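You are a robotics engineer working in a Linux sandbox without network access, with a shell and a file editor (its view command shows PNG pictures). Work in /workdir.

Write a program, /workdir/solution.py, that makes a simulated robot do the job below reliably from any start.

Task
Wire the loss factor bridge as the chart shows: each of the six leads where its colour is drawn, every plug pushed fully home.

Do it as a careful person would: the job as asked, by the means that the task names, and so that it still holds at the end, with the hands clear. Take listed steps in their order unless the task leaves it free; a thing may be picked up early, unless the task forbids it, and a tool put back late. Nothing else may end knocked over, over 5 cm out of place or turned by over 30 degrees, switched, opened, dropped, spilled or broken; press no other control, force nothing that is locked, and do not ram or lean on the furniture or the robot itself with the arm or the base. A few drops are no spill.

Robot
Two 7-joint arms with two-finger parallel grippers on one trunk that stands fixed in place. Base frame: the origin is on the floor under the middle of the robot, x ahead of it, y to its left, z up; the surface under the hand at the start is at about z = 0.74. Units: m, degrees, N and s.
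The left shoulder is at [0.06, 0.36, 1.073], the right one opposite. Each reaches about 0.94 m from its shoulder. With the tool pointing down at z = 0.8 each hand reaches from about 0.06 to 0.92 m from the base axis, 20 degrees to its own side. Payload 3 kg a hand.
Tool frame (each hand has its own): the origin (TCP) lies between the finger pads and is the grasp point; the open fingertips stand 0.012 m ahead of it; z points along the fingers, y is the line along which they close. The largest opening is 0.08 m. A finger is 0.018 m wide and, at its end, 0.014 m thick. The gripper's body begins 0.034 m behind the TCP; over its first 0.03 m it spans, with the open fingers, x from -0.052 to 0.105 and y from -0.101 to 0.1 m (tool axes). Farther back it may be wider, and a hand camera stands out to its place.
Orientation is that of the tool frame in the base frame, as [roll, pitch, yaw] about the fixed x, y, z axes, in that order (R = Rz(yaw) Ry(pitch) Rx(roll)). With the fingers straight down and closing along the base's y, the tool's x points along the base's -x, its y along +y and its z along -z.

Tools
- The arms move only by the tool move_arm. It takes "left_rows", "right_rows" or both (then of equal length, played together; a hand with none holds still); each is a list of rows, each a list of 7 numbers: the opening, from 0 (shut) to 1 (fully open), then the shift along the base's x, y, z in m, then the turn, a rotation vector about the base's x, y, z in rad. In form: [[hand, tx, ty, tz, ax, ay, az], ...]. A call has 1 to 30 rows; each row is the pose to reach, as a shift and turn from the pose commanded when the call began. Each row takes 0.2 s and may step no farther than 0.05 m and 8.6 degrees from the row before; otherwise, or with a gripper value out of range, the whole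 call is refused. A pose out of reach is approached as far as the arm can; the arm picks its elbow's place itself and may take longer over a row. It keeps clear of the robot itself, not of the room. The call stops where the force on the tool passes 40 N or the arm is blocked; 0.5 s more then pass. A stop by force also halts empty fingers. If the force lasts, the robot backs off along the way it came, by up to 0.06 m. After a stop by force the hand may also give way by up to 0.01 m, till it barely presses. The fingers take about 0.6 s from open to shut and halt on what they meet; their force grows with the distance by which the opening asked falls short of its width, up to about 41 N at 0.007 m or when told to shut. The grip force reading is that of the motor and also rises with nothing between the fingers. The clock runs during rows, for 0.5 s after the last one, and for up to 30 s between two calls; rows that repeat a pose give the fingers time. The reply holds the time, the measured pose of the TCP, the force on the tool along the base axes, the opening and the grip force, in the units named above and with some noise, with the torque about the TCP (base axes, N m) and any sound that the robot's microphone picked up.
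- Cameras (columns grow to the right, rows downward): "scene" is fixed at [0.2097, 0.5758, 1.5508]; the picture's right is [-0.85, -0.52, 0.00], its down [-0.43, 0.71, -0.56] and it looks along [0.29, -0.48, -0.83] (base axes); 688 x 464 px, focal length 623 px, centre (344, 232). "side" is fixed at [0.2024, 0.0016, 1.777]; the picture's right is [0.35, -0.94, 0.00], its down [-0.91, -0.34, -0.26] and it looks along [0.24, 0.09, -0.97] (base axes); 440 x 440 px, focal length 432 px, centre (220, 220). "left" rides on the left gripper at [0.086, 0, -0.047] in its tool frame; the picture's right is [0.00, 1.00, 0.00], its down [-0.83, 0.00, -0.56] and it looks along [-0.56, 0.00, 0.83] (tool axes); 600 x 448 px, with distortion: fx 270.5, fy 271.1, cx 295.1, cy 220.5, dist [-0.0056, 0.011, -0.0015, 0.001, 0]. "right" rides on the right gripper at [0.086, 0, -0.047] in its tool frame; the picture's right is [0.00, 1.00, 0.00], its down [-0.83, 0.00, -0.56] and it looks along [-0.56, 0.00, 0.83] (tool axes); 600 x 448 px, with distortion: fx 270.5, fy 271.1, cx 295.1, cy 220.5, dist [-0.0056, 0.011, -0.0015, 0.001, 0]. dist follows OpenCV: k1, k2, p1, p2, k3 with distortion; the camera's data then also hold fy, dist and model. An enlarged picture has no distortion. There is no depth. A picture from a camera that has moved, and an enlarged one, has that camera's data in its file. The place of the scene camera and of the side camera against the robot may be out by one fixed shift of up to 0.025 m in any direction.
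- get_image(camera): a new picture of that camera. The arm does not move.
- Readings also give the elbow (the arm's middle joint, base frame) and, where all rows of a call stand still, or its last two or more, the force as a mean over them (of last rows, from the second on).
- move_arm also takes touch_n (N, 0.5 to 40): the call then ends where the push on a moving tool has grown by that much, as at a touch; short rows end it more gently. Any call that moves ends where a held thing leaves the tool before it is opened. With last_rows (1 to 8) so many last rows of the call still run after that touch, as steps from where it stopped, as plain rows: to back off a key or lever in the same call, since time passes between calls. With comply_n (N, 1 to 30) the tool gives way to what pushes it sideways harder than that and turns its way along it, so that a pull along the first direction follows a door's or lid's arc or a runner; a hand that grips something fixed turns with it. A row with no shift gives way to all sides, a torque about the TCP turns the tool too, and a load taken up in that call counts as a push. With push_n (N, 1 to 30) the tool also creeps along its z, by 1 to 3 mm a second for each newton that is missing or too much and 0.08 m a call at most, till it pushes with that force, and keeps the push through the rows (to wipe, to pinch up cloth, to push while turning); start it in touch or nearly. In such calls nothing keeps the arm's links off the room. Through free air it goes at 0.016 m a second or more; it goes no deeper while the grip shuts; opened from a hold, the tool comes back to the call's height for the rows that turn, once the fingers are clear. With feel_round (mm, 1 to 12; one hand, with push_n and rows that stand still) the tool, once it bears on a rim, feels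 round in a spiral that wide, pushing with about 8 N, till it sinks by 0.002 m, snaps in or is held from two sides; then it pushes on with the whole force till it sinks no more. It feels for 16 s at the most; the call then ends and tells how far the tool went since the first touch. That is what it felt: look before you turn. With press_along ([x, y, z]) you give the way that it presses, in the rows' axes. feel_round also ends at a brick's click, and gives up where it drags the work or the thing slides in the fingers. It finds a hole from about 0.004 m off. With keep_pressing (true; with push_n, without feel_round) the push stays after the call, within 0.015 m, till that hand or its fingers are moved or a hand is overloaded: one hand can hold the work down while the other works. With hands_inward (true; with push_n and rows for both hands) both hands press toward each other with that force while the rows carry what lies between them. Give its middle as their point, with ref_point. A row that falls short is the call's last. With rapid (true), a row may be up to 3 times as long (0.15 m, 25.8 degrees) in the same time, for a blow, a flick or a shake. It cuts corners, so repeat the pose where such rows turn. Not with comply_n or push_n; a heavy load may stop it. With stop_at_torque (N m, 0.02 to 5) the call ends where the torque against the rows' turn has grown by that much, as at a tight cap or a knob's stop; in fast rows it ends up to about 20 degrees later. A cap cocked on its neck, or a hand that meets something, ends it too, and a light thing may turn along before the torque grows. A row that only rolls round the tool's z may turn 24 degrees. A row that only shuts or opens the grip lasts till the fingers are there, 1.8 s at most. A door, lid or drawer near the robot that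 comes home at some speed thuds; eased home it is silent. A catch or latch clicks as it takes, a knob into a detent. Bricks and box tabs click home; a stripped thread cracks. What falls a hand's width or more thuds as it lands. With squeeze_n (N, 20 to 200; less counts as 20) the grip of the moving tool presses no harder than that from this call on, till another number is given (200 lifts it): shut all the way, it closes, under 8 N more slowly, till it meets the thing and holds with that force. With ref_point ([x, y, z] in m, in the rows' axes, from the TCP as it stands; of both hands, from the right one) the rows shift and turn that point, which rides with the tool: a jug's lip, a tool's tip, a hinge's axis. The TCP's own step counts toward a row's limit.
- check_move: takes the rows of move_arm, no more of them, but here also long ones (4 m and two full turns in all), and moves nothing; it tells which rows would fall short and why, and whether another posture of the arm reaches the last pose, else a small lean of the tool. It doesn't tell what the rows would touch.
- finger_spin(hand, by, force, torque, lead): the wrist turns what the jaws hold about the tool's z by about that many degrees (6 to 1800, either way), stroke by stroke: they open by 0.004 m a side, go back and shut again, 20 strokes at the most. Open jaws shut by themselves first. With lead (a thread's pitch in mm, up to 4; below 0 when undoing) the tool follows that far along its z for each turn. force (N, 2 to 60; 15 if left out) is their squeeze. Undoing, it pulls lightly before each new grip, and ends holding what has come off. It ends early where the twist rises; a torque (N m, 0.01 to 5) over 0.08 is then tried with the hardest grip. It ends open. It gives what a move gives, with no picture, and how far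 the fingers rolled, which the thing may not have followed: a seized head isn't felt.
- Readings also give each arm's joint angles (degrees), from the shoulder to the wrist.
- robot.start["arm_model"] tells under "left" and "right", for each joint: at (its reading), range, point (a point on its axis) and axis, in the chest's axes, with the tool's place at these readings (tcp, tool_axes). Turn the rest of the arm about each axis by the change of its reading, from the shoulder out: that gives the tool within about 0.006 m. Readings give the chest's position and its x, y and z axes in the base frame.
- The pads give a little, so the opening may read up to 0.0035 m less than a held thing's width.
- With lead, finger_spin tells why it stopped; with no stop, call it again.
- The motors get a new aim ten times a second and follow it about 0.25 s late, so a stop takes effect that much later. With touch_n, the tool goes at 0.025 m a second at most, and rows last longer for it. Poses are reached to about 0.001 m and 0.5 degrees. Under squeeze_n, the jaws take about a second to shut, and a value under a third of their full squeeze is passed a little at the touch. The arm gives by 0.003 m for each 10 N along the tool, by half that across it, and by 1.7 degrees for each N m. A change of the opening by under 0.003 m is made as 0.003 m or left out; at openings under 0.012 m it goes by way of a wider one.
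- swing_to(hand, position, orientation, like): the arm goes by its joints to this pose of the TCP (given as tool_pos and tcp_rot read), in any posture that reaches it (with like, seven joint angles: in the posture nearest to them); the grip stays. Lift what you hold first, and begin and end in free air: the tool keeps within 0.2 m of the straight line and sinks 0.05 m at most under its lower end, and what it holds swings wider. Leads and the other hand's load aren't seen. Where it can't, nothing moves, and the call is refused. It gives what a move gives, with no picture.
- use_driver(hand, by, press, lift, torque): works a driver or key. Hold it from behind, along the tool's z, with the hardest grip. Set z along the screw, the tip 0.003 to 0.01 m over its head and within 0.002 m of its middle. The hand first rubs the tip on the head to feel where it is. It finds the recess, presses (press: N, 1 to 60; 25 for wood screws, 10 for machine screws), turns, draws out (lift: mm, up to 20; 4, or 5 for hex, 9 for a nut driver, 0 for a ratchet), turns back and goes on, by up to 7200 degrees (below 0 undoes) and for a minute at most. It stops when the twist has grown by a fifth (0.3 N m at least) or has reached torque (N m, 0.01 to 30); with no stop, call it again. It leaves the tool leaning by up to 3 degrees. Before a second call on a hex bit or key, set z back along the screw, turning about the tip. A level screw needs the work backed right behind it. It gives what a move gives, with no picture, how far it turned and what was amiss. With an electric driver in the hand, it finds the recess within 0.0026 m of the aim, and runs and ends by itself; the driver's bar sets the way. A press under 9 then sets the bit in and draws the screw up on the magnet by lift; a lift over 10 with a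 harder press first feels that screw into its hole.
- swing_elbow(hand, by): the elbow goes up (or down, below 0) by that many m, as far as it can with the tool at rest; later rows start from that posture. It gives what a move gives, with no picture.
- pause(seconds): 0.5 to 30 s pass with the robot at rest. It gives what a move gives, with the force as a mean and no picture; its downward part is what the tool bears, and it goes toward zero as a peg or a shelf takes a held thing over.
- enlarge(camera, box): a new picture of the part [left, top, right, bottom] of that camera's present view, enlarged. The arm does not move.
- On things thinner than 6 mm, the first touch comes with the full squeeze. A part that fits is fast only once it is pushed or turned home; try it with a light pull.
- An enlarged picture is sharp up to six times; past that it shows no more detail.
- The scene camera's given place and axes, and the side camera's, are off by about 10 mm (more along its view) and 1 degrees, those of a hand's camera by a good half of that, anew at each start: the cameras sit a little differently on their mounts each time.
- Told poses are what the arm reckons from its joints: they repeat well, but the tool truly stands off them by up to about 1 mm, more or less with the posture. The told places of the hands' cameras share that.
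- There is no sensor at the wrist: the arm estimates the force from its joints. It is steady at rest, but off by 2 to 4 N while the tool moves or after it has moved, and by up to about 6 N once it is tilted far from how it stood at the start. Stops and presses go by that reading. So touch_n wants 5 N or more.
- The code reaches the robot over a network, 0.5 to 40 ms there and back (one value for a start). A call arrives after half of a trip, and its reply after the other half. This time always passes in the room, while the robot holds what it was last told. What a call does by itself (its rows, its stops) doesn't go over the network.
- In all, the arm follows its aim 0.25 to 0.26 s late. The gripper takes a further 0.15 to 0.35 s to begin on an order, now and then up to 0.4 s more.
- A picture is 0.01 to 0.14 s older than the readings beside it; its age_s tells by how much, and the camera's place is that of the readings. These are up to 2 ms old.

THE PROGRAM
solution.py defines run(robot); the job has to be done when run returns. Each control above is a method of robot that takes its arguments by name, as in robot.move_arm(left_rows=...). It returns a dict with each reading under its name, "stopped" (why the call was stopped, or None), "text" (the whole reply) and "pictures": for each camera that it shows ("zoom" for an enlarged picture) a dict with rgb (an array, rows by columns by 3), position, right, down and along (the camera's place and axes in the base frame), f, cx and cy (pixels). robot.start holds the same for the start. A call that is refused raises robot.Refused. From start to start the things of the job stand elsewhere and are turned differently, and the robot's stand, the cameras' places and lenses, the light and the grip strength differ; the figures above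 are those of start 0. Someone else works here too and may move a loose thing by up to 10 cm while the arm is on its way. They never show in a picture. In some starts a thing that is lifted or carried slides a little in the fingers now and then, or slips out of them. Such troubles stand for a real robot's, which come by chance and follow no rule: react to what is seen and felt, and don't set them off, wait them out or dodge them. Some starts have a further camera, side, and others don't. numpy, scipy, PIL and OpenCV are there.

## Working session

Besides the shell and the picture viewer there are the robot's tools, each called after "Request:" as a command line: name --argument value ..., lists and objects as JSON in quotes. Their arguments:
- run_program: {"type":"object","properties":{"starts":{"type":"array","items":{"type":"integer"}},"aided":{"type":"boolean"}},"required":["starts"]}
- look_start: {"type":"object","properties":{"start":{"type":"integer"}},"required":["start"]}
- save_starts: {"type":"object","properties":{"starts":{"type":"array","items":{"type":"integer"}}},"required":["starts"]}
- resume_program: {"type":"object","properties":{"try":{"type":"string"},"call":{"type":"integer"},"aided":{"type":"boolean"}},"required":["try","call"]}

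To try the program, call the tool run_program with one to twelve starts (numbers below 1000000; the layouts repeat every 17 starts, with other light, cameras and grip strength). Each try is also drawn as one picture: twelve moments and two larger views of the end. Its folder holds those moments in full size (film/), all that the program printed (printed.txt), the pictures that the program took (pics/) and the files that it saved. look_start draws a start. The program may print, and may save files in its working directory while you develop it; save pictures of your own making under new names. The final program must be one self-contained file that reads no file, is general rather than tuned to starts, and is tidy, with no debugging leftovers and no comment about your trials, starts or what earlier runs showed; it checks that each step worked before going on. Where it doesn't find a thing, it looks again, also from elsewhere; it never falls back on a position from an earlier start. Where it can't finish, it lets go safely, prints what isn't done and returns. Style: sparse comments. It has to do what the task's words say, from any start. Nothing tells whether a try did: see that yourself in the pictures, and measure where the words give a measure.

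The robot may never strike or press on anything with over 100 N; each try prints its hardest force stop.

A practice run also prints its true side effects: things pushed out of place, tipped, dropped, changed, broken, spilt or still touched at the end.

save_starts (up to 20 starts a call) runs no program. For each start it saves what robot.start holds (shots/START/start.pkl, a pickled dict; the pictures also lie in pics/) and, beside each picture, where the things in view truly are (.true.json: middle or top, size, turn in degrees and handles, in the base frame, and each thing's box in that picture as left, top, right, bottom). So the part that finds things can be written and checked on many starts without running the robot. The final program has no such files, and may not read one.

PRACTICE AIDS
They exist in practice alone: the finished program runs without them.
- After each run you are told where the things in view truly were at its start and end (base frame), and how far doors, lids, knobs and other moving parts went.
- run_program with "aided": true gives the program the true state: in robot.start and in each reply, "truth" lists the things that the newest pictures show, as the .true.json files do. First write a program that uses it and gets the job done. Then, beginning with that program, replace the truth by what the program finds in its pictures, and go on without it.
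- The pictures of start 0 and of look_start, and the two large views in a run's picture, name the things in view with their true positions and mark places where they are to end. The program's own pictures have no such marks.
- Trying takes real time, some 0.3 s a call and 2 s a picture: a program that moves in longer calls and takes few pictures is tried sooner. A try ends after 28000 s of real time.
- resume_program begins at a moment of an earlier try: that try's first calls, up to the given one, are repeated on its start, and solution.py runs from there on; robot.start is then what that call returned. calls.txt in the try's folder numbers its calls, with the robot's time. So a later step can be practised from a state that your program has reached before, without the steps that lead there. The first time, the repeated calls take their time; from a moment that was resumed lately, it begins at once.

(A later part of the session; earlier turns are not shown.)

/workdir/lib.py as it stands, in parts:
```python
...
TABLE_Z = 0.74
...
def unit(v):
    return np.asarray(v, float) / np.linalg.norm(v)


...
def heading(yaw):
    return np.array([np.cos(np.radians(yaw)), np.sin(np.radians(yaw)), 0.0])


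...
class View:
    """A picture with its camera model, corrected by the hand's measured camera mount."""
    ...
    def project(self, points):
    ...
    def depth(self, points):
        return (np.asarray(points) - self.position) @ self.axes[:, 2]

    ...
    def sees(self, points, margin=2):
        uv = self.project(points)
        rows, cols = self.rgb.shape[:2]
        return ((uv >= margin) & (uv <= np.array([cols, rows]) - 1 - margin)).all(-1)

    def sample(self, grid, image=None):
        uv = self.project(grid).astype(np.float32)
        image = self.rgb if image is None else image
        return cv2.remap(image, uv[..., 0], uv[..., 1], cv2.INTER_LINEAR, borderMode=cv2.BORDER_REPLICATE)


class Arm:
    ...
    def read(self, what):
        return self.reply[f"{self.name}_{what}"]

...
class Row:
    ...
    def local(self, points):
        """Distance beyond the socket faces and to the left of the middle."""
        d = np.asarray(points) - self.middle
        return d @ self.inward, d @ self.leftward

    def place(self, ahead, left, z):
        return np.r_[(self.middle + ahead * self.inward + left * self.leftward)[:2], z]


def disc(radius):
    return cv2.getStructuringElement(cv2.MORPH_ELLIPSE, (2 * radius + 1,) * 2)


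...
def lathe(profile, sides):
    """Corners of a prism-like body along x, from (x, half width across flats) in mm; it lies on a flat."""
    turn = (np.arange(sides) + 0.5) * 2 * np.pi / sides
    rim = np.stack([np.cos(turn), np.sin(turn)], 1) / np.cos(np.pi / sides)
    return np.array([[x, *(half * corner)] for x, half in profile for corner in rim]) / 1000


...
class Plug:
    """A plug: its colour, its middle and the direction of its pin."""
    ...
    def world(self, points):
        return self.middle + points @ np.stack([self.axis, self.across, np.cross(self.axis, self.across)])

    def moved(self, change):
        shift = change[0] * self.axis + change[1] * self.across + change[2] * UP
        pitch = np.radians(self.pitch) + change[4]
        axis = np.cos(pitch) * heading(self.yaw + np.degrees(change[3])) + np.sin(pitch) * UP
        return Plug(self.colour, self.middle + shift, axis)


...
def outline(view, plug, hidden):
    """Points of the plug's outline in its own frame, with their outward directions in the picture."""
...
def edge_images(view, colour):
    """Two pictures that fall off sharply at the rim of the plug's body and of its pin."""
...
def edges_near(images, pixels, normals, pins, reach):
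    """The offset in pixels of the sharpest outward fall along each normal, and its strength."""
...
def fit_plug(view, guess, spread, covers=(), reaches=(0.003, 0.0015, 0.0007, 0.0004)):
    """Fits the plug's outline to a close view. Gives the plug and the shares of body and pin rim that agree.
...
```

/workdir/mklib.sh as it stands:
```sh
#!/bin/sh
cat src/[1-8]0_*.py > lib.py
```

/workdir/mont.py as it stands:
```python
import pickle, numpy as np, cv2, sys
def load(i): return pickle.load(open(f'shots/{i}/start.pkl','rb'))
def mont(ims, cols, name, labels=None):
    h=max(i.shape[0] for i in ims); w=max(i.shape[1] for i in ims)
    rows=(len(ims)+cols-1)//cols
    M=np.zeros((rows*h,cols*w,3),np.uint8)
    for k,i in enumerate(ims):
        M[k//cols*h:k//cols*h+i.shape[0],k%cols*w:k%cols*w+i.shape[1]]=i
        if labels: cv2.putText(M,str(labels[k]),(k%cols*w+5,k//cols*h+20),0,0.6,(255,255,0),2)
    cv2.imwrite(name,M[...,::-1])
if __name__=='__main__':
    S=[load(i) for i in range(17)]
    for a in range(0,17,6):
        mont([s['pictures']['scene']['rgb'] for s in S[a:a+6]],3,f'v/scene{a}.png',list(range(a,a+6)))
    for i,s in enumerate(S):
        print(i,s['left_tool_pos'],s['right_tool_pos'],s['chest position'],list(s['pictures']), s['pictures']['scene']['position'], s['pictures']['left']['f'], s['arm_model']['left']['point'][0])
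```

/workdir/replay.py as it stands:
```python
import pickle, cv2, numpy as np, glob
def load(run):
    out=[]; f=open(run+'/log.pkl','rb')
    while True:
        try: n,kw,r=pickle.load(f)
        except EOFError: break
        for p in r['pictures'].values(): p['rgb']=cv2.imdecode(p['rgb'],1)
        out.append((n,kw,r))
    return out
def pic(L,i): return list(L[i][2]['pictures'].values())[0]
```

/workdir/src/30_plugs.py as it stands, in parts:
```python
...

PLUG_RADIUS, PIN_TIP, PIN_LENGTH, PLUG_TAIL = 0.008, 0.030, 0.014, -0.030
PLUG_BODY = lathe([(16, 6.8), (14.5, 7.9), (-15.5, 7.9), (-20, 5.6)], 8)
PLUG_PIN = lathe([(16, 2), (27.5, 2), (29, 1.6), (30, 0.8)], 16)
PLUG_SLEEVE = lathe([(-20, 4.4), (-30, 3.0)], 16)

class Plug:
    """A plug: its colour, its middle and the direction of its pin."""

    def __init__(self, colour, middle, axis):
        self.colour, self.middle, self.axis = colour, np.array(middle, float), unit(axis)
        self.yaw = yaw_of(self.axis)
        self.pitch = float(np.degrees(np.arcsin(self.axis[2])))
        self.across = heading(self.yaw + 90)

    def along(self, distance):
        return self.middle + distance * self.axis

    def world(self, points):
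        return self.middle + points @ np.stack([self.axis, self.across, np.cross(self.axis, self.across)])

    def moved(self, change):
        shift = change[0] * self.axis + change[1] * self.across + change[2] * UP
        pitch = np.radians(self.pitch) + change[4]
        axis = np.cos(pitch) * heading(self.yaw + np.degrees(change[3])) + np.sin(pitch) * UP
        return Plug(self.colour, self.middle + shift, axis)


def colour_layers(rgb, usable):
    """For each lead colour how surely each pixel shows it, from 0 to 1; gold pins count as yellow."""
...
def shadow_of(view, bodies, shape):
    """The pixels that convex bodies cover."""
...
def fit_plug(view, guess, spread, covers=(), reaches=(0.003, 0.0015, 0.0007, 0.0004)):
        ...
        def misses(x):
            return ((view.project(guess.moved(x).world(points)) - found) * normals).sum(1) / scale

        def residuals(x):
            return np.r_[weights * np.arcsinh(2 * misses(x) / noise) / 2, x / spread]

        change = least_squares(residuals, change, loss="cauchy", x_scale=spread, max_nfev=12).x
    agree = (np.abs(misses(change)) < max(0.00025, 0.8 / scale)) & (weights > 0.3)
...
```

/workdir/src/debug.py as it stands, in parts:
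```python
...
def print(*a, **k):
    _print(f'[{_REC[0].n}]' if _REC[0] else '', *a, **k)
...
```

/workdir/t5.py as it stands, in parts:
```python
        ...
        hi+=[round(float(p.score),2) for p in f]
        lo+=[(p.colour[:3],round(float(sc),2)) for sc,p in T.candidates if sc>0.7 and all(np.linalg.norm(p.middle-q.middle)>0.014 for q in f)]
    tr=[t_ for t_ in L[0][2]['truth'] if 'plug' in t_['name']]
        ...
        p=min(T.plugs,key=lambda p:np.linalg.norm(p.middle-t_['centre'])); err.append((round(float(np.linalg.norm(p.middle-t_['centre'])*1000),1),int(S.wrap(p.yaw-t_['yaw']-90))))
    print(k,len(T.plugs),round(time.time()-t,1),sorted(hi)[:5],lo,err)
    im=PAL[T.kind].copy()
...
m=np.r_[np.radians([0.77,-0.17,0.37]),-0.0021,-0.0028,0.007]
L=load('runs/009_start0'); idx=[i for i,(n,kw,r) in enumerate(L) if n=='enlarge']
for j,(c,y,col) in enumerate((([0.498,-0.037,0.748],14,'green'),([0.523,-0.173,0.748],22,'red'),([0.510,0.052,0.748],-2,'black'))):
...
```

View /workdir/v/a.png

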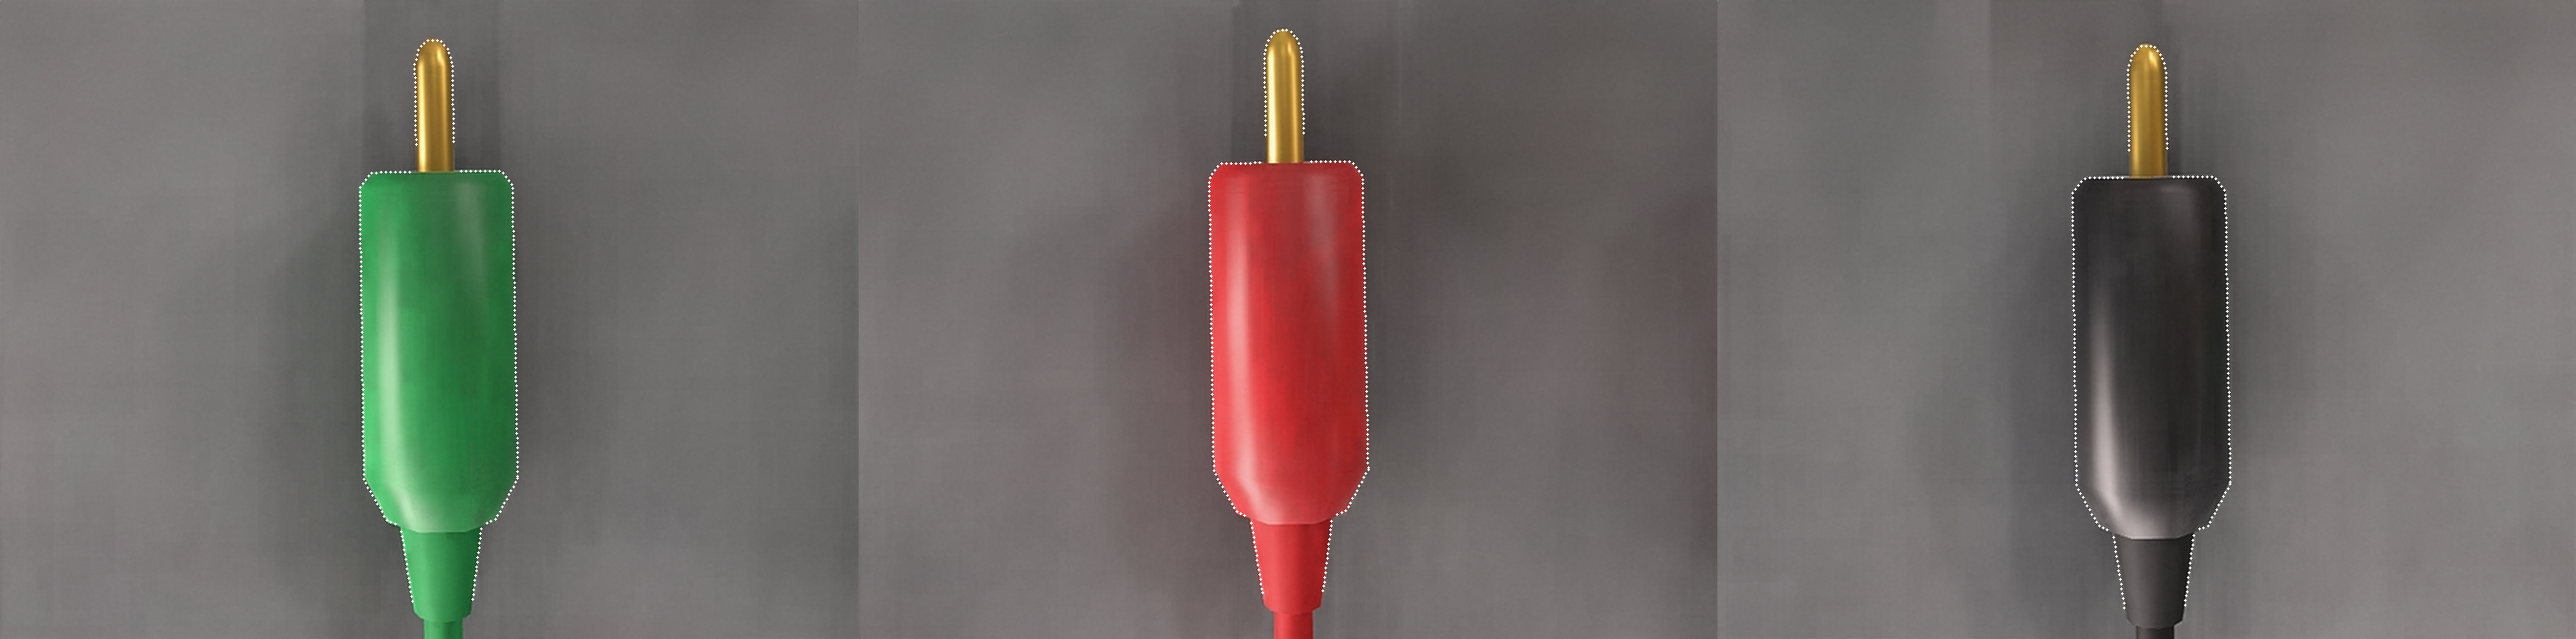

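```bash
cd /workdir && cat > t6.py <<'E'
import lib as S, pickle, numpy as np, cv2, time
from replay import *
from mont import mont
from scipy.optimize import least_squares
np.set_printoptions(precision=4,suppress=True,linewidth=200)
m=np.r_[np.radians([0.77,-0.17,0.37]),-0.0021,-0.0028,0.007]
L=load('runs/009_start0'); idx=[i for i,(n,kw,r) in enumerate(L) if n=='enlarge']
import json
print([t for t in json.load(open('shots/0/pics/000_scene.true.json')) if 'plug' in t['name']][:2] if isinstance(json.load(open('shots/0/pics/000_scene.true.json')),list) else '')
def model(d):
    S.PLUG_BODY=S.lathe([(d[0],d[1]),(d[0]-1.3,d[2]),(d[3],d[2]),(d[4],d[5])],8)
    S.PLUG_PIN=S.lathe([(d[0],d[6]),(27.5,d[6]),(29,0.8*d[6]),(30,0.35*d[6])],16)
    S.PLUG_SLEEVE=S.lathe([(d[4],d[7]),(-29,d[8])],16)
d0=np.array([16,6.8,7.9,-15.5,-20,5.6,2,4.4,3.0])
from scipy.spatial import ConvexHull
def sd(uv,pts):
    h=ConvexHull(uv).equations; return (pts@h[:,:2].T+h[:,2]).max(1)
data=[]; G=[]
for j,(c,y,col) in enumerate((([0.498,-0.037,0.748],14,'green'),([0.523,-0.173,0.748],22,'red'),([0.510,0.052,0.748],-2,'black'))):
    G.append(S.Plug(col,c,S.heading(y)))
    for k in (0,1):
        v=S.View(pic(L,idx[2*j+k]),m)
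        p,a,b=S.fit_plug(v,G[-1],(0.005,0.005,0.005,0.2,0.02)); print(col,p.middle,a,b,v.position)
        pts,nr,pins=S.outline(v,p,np.zeros(v.rgb.shape[:2],np.uint8))
        px=v.project(p.world(pts)); off,st=S.edges_near(S.edge_images(v,col),px,nr,pins,4)
        part=np.where(pins,1,np.where((pts[:,0]<-0.0202),2,0))
        data.append((j,v,px+off[:,None]*nr,part,v.focal[0]/v.depth(p.middle)))
def res(x,fixz):
    model(x[:9]); r=[]
    for j,v,f,part,sc in data:
        ch=np.r_[x[9+4*j:13+4*j]/1000,0]
        if fixz is not None: ch[2]=fixz
        p=G[j].moved(ch)
        for n,P in enumerate((S.PLUG_BODY,S.PLUG_PIN,S.PLUG_SLEEVE)):
            if (part==n).any(): r.append(sd(v.project(p.world(P)),f[part==n])/sc*1000)
    return np.concatenate(r)
for fz in (None,0,-0.0003):
    o=least_squares(res,np.r_[d0,np.zeros(12)],args=(fz,),loss='soft_l1',f_scale=0.08); print(fz,o.x[:9].round(2),o.x[9:].reshape(3,4).round(2).tolist(),np.median(abs(o.fun)),o.cost)
mont([d[1].rgb for d in data[::2]],3,'v/a.png')
E
python3 t6.py
```

```text
green [ 0.4968 -0.0374  0.7464] 1.0 1.0 [ 0.5907 -0.0116  0.8327]
green [ 0.4974 -0.0373  0.7455] 1.0 1.0 [ 0.5136 -0.0313  0.8599]
red [ 0.523  -0.1728  0.7459] 1.0 1.0 [ 0.6122 -0.135   0.8324]
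red [ 0.5231 -0.1723  0.746 ] 1.0 1.0 [ 0.5374 -0.1647  0.8599]
black [0.508  0.0528 0.7462] 0.7395833333333334 1.0 [0.6063 0.0504 0.8331]
black [0.5089 0.0526 0.7455] 0.8883495145631068 1.0 [0.5266 0.0534 0.8599]
None [ 15.9    6.75   7.83 -14.74 -19.93   5.48   1.91   4.31   3.03] [[-0.57, -0.11, -1.1, 12.2], [0.42, 0.49, -1.74, 1.78], [-1.06, 0.66, -1.01, 9.98]] 0.07648127901034783 5.785291723948585
0 [ 15.1    7.55   7.75 -15.22 -20.34   5.43   1.88   4.27   3.03] [[0.23, -0.09, -177.98, 12.14], [1.3, 0.54, -12.58, 1.44], [-0.3, 0.68, 0.0, 10.32]] 0.07464306442591545 7.811854359749659
-0.0003 [ 15.35   7.34   7.77 -15.05 -20.18   5.44   1.89   4.29   3.02] [[-0.02, -0.1, -24.17, 12.19], [1.04, 0.53, -0.22, 1.63], [-0.56, 0.67, 0.0, 10.29]] 0.07615914394028638 7.378383833100359
```

View /workdir/v/a.png

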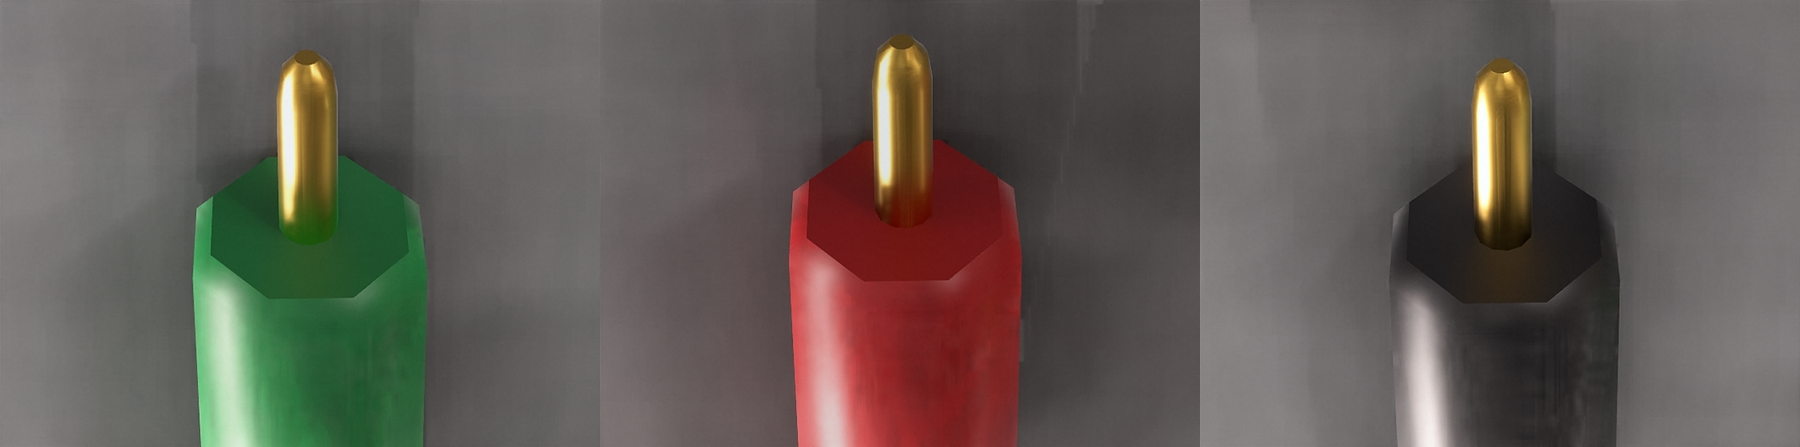

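```bash
cd /workdir && df -h . | tail -1; du -sh runs; ls runs/009_start0 runs/009_start0/pics; cat runs/009_start0/calls.txt | cut -c1-200 | head -8; cat kin.py; python3 - <<'E'
from replay import *
L=load('runs/009_start0'); print(L[4][2]['text']); print(L[4][2].keys())
import glob
for r in glob.glob('runs/00[2-6]*'):
    t=open(r+'/printed.txt').read()
    for l in t.splitlines():
        if 'short' in l or 'reach' in l: print(r,l[:400]); break
E
```

```text
/dev/vda        252G  1.9G   80G   3% /
405M	runs
runs/009_start0:
calls.txt
film
film.png
log.pkl
pics
printed.txt
solution.py

runs/009_start0/pics:
000_left.json
000_left.png
000_right.json
000_right.png
000_scene.json
000_scene.png
000_side.json
000_side.png
007_zoom.json
007_zoom.png
009_zoom.json
009_zoom.png
011_zoom.json
011_zoom.png
014_zoom.json
014_zoom.png
016_zoom.json
016_zoom.png
018_zoom.json
018_zoom.png
1 5.0 s move_arm
2 8.3 s move_arm
3 11.8 s move_arm
4 14.2 s move_arm
5 14.2 s enlarge
6 16.3 s move_arm
7 16.3 s enlarge
8 18.1 s move_arm
import numpy as np, pickle
from scipy.spatial.transform import Rotation as Rot
from base import ori
class Kin:
    def __init__(s,m):
        s.at=np.radians(m['at']); s.lo,s.hi=np.radians(m['range']).T
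        s.pt=np.array(m['point'])+[0,0,1.073]; s.ax=np.array(m['axis']); s.ax/=np.linalg.norm(s.ax,axis=1)[:,None]
        s.tcp=np.array(m['tcp'])+[0,0,1.073]; s.R=np.array(m['tool_axes']).T
    def fk(s,q):
        R=np.eye(3);t=np.zeros(3);P=[];A=[]
        Rs=Rot.from_rotvec(s.ax*(q-s.at)[:,None]).as_matrix()
        for i in range(7):
            P.append(R@s.pt[i]+t);A.append(R@s.ax[i])
            t=t+R@(s.pt[i]-Rs[i]@s.pt[i]);R=R@Rs[i]
        return R@s.tcp+t,R@s.R,np.array(P),np.array(A)
    def ik(s,p,R,q,n=80):
        q=q.copy()
        for _ in range(n):
            x,Q,P,A=s.fk(q); e=np.r_[p-x,0.3*Rot.from_matrix(R@Q.T).as_rotvec()]
            if np.linalg.norm(e)<3e-4: return q
            J=np.r_[np.cross(A,x-P).T,0.3*A.T]
            d=J.T@np.linalg.solve(J@J.T+1e-4*np.eye(6),e); d*=min(1,0.3/np.abs(d).max())
            q=np.clip(q+d,s.lo+0.05,s.hi-0.05)
        return None
if __name__=='__main__':
    s=pickle.load(open('shots/0/start.pkl','rb')); k=Kin(s['arm_model']['right'])
    q0=np.radians([22.9,44.0,17.0,103.7,-88.0,29.6,-68.5]); print(k.fk(q0)[:2])
    for yaw in (-10,0,10):
      for x in (0.58,0.65,0.72,0.76):
        o=[]
        for y in np.arange(0,0.45,0.05):
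            q=k.ik(np.array([x,y,0.789]),ori(yaw,35),q0); o.append('  - ' if q is None else f'{np.degrees(q[3]):4.0f}')
        print(yaw,x,' '.join(o))
    for p in ([0.5,0.0,0.757],[0.5,-0.4,0.757],[0.55,0.2,0.757]):
        for sg in (1,-1):
            q=k.ik(np.array(p),ori(0,35),q0)
            for yaw in range(0,361,10):
                if q is None: break
                q=k.ik(np.array(p),ori(sg*yaw,35),q)
                if yaw%60==0 and q is not None: print(p,sg*yaw,np.degrees(q).round())
time_s: 14.2
left_tool_pos: [0.4204, 0.5602, 1.0197]
left_tcp_rot: [180.0, -15.0, 35.2]
left_wrist_force: [1.1, 1.2, -1.1]
left_mean force: [1.12, 1.27, -1.01]
left_torque: [-0.22, 0.04, -0.23]
left_finger_gap: 0.08
left_grasp_force: 0.0
left_joint angles: [2.3, -30.6, -33.2, 157.1, -29.9, 37.5, -152.0]
left_elbow: [-0.0391, 0.409, 1.3802]
right_tool_pos: [0.5168, -0.032, 0.7779]
right_tcp_rot: [-179.9, -10.1, 13.9]
right_wrist_force: [0.2, 0.2, -1.6]
right_mean force: [-0.13, -0.17, -1.27]
right_torque: [0.17, 0.04, -0.15]
right_finger_gap: 0.08
right_grasp_force: 0.0
right_joint angles: [15.0, 33.2, 16.7, 125.9, -44.0, 16.5, -123.9]
right_elbow: [0.285, -0.2751, 1.2938]
right joints allow a turn about the tool's z of: [320.0, -100.0]
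chest position: [-0.0, 0.0001, 1.073]
chest axes: [[1.0, 0.0, 0.0], [0.0, 1.0, -0.0001], [0.0, 0.0001, 1.0]]
dict_keys(['stopped', 'text', 'time_s', 'left_tool_pos', 'left_tcp_rot', 'left_wrist_force', 'left_mean force', 'left_torque', 'left_finger_gap', 'left_grasp_force', 'left_joint angles', 'left_elbow', 'right_tool_pos', 'right_tcp_rot', 'right_wrist_force', 'right_mean force', 'right_torque', 'right_finger_gap', 'right_grasp_force', 'right_joint angles', 'right_elbow', "right joints allow a turn about the tool's z of", 'chest position', 'chest axes', 'pictures'])
```

```bash
cd /workdir && python3 - <<'E'
import re
s=open('src/30_plugs.py').read()
s=s.replace("""PLUG_BODY = lathe([(16, 6.8), (14.5, 7.9), (-15.5, 7.9), (-20, 5.6)], 8)
PLUG_PIN = lathe([(16, 2), (27.5, 2), (29, 1.6), (30, 0.8)], 16)
PLUG_SLEEVE = lathe([(-20, 4.4), (-30, 3.0)], 16)""","""PLUG_BODY = lathe([(16, 6.75), (14.7, 7.85), (-14.8, 7.85), (-20, 5.5)], 8)
PLUG_PIN = lathe([(16, 1.92), (27.5, 1.92), (29, 1.55), (30, 0.7)], 16)
PLUG_SLEEVE = lathe([(-20, 4.3), (-29, 3.0)], 16)""")
s=s.replace("PLUG_RADIUS, PIN_TIP, PIN_LENGTH, PLUG_TAIL = 0.008, 0.030, 0.014, -0.030","PLUG_RADIUS, PIN_TIP, PIN_LENGTH, PLUG_TAIL = 0.00785, 0.030, 0.014, -0.029")
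s=s.replace("""            return np.r_[weights * np.arcsinh(2 * misses(x) / noise) / 2, x / spread]

        change = least_squares(residuals, change, loss="cauchy", x_scale=spread, max_nfev=12).x""","""            scaled = misses(x) / noise
            return np.r_[0.5 * weights * np.sign(scaled) * np.sqrt(np.log1p(scaled ** 2)), x / spread]

        change = least_squares(residuals, change, x_scale=spread, max_nfev=12).x""")
open('src/30_plugs.py','w').write(s)
E
cat > src/40_table.py <<'E'


COLOURS = ("red", "green", "blue", "yellow", "black")
UNSEEN, BARE = -2, -1
CELL = 0.001
LYING_Z = TABLE_Z + PLUG_RADIUS
TABLE_AHEAD, TABLE_LEFT = (-0.35, 0.13), (-0.51, 0.495)
WINDOW = 128


def plug_stencils():
    """For 72 directions the spectra of a plug's body, of the strip round it and of its pin, in table cells."""
    ticks = np.fft.fftfreq(WINDOW, 1 / WINDOW)
    ahead, left = np.meshgrid(ticks, ticks, indexing="ij")
    stencils = []
    for turn in np.radians(np.arange(0, 360, 5)):
        s = ahead * np.cos(turn) + left * np.sin(turn)
        t = np.abs(left * np.cos(turn) - ahead * np.sin(turn))
        body = (s < 15) & (s > -19) & (t < np.minimum(7.2, 15 + 0.55 * s))
        rim = ((s < 15) & (s > -19) & (t > 9.5) & (t < 12.5)) | ((s > 19) & (s < 28) & (t > 4) & (t < 9))
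        rim |= (s < -24) & (s > -31) & (t > 6) & (t < 10)
        pin, beyond = (s > 19) & (s < 29) & (t < 1.7), (s > 32.5) & (s < 39) & (t < 2.5)
        sleeve = (s < -20) & (s > -35) & (t < 2.5)
        body, rim, pin, beyond, sleeve = (m / m.sum() for m in (body, rim, pin, beyond, sleeve))
        stencils.append((body, 0.25 * sleeve - 0.7 * rim, 0.4 * pin - 0.25 * beyond))
    return np.fft.rfft2(np.array(stencils))


def darkness(rgb, grey):
    """How much darker than the table round it each cell is, from 0 to 1."""
    bright = rgb.mean(2)
    nearest = ndimage.distance_transform_edt(~grey[::4, ::4], return_distances=False, return_indices=True)
    ground = ndimage.percentile_filter(bright[::4, ::4][tuple(nearest)], 65, size=(9, 13))
    ground = cv2.resize(cv2.GaussianBlur(ground, (0, 0), 1), bright.shape[::-1])
    return np.clip((0.8 - bright / np.maximum(ground, 1)) / 0.22, 0, 1)


class Table:
    """A map from above of what lies on the table in front of the instruments, and the loose plugs on it."""

    def __init__(self, row):
        self.row = row
        ahead = np.arange(TABLE_AHEAD[1], TABLE_AHEAD[0], -CELL)
        left = np.arange(TABLE_LEFT[1], TABLE_LEFT[0], -CELL)
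        self.grid = (row.place(0, 0, LYING_Z) + ahead[:, None, None] * row.inward
                     + left[None, :, None] * row.leftward)
        self.kind = np.full(self.grid.shape[:2], UNSEEN, np.int8)
        self.plugs = []
        self.stencils = plug_stencils()

    def cell(self, points):
        ahead, left = self.row.local(points)
        lines, cols = np.round((TABLE_AHEAD[1] - ahead) / CELL), np.round((TABLE_LEFT[1] - left) / CELL)
        return (np.clip(lines, 0, self.kind.shape[0] - 1).astype(int),
                np.clip(cols, 0, self.kind.shape[1] - 1).astype(int))

    def kinds(self, points):
        return self.kind[self.cell(points)]

    def update(self, view, covers):
        """Takes in a view; covers are convex bodies that hide the table. Gives the plugs that it shows."""
        height = view.position[2] - LYING_Z
        aside = np.linalg.norm(self.grid[..., :2] - view.position[:2], axis=2)
        lines, cols = np.nonzero(aside < 0.8 * height)
        if len(lines) < 400:
            return []
        part = np.s_[lines.min():lines.max() + 1, cols.min():cols.max() + 1]
        grid = self.grid[part]
        in_frame = view.sees(grid) & (aside[part] < 0.8 * height)
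        seen = in_frame & (view.sample(grid, shadow_of(view, covers, view.rgb.shape)) == 0)
        if seen.sum() < 400:
            return []
        rgb = view.sample(grid, cv2.GaussianBlur(view.rgb, (0, 0), 0.35 * max(CELL * view.focal[0] / height, 1)))
        layers, rgb = colour_layers(rgb, seen)
        vivid = sum(layers.values())
        layers["black"] = darkness(rgb, seen & (vivid < 0.2)) * (1 - cv2.dilate(vivid, disc(1)))
        stack = np.stack([layers[colour] * seen for colour in COLOURS]).astype(np.float32)
        self.kind[part][seen] = np.where(stack.max(0) > 0.5, stack.argmax(0), BARE)[seen]
        shown = np.zeros(self.kind.shape, bool)
        shown[part] = seen

        def in_full(plug):
            return shown[self.cell(plug.world(PLUG_BODY * 1.2))].mean() > 0.9 and shown[self.cell(plug.along(0.024))]

        kept = [plug for plug in self.plugs if not in_full(plug)]
        found = [plug for plug in self.find_plugs(stack, seen, grid)
                 if in_full(plug) or all(plug.distance(old) > 0.014 or old.score < plug.score for old in kept)]
        self.plugs = found + [old for old in kept if all(old.distance(new) > 0.014 for new in found)]
        self.debug = (rgb, stack, seen, part)  # DBG
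        return found

    def find_plugs(self, stack, seen, grid):
        pad, reach = WINDOW // 2, 12
        stack = np.pad(stack, ((0, 0), (pad, pad), (pad, pad)))
        unseen = np.pad(~seen, pad, constant_values=True)
        candidates = []
        for n, colour in enumerate(COLOURS):
            own = stack[n]
            filled = cv2.morphologyEx(own, cv2.MORPH_CLOSE, disc(3 if colour == "black" else 1))
            doubtful = np.maximum(stack[[m for m in range(4) if m != n]].sum(0), unseen)
            layers = np.stack([np.maximum(filled, 0.5 * doubtful), own, stack[3]])
            thick = cv2.blur(filled, (13, 13))
            peaks = (thick > 0.55) & (thick >= cv2.dilate(thick, disc(9)))
            taken = np.zeros(own.shape, np.uint8)
            for line, col in np.argwhere(peaks[pad:-pad, pad:-pad]):
                if taken[line, col]:
                    continue
                cv2.circle(taken, (int(col), int(line)), 7, 1, -1)
                spectra = np.fft.rfft2(layers[:, line:line + WINDOW, col:col + WINDOW])
                scores = np.fft.irfft2(np.einsum("tkij,kij->tij", self.stencils, spectra))
                scores = scores[:, pad - reach:pad + reach + 1, pad - reach:pad + reach + 1]
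                turn, down, right = np.unravel_index(scores.argmax(), scores.shape)
                middle = grid[line, col] - CELL * ((down - reach) * self.row.inward + (right - reach) * self.row.leftward)
                candidates.append(Plug(colour, middle, heading(self.row.yaw + 5 * turn), scores.max()))
        plugs = []
        for plug in sorted(candidates, key=lambda candidate: -candidate.score):
            if plug.score > 1.0 and all(plug.distance(other) > 0.014 for other in plugs):
                plugs.append(plug)
        self.candidates = candidates  # DBG
        return plugs
E
python3 - <<'E'
s=open('/workdir/src/30_plugs.py').read()
s=s.replace('''    """A plug: its colour, its middle and the direction of its pin."""

    def __init__(self, colour, middle, axis):
        self.colour, self.middle, self.axis = colour, np.array(middle, float), unit(axis)''','''    """A plug: its colour, its middle, the direction of its pin and how surely it was seen."""

    def __init__(self, colour, middle, axis, score=1.5):
        self.colour, self.middle, self.axis, self.score = colour, np.array(middle, float), unit(axis), score''')
s=s.replace('''    def world(self, points):''','''    def distance(self, other):
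        return float(np.linalg.norm((self.middle - other.middle)[:2]))

    def world(self, points):''')
open('/workdir/src/30_plugs.py','w').write(s)
s=open('/workdir/t5.py').read()
s=s.replace("lo+=[(p.colour[:3],round(float(sc),2)) for sc,p in T.candidates if sc>0.7 and","lo+=[(p.colour[:3],round(float(p.score),2)) for p in T.candidates if p.score>0.8 and")
s=s.replace("sorted(hi)[:5]","sorted(round(float(p.score),2) for p in T.plugs)[:5]")
open('/workdir/t5.py','w').write(s)
E
./mklib.sh; python3 t5.py
```

```text
1 12 1.7 [1.36, 1.44, 1.44, 1.51, 1.56] [('bla', 0.93), ('bla', 0.94), ('bla', 0.98), ('yel', 0.82), ('red', 0.96), ('bla', 0.88), ('bla', 0.89), ('bla', 0.93)] [(1.1, 1), (1.1, 1), (2.2, 2), (1.3, 0), (2.2, 2), (2.2, 0), (1.1, -2), (1.1, -2), (0.3, -3), (0.3, 2)]
3 12 1.8 [1.43, 1.43, 1.5, 1.5, 1.53] [('bla', 0.85), ('bla', 0.88), ('bla', 0.88), ('red', 1.3), ('red', 1.3), ('bla', 0.82), ('bla', 0.82), ('bla', 0.83)] [(1.4, 1), (0.4, 1), (1.4, -2), (1.4, -2), (0.9, 2), (1.8, 4), (0.4, 2), (1.4, 2), (0.4, 1), (2.7, 1)]
6 13 1.6 [1.11, 1.46, 1.49, 1.52, 1.55] [('bla', 0.89), ('bla', 0.91), ('bla', 0.85), ('bla', 0.83), ('bla', 0.81), ('bla', 0.94), ('bla', 0.94), ('bla', 0.82), ('bla', 0.88), ('bla', 0.8)] [(1.4, -1), (0.4, -2), (0.9, -1), (0.9, 0), (1.1, 1), (1.8, 1), (0.4, -1), (1.2, 0), (0.4, -2), (0.4, -1)]
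8 12 1.7 [1.37, 1.37, 1.45, 1.46, 1.49] [('yel', 0.97), ('yel', 0.95), ('yel', 0.93), ('yel', 0.95), ('yel', 0.96), ('blu', 0.97), ('bla', 0.83)] [(1.2, 2), (0.7, 2), (0.3, 0), (0.7, 0), (2.0, 0), (1.7, 0), (0.7, -3), (1.7, -3), (0.7, 2), (1.3, 2)]
10 14 1.4 [1.06, 1.26, 1.32, 1.39, 1.48] [('red', 0.99), ('bla', 0.86), ('bla', 0.86), ('red', 0.98), ('red', 1.0), ('yel', 1.0), ('red', 1.1), ('bla', 0.88), ('bla', 0.88)] [(1.6, -2), (0.7, 2), (1.4, -1), (0.9, -1), (2.5, -171), (2.3, -176), (0.7, -2), (0.7, -2), (1.6, 1), (2.7, 1)]
14 13 1.9 [1.09, 1.46, 1.51, 1.53, 1.54] [('bla', 0.92), ('bla', 0.93), ('yel', 0.92), ('yel', 0.9), ('yel', 0.95), ('bla', 0.8), ('bla', 0.82), ('bla', 0.92), ('bla', 0.91)] [(1.0, -2), (0.4, -2), (1.0, -2), (1.0, -2), (2.6, 3), (2.6, 3), (0.8, -2), (0.4, -2), (1.7, -2), (1.7, -1)]
green [ 0.4974 -0.0373  0.7463] 14.6 -0.3 1.0 1.0 0.09
red [ 0.5231 -0.1723  0.7467] 22.4 -0.2 1.0 1.0 0.09
black [0.5089 0.0526 0.7462] -1.6 -0.2 0.8910891089108911 1.0 0.09
```

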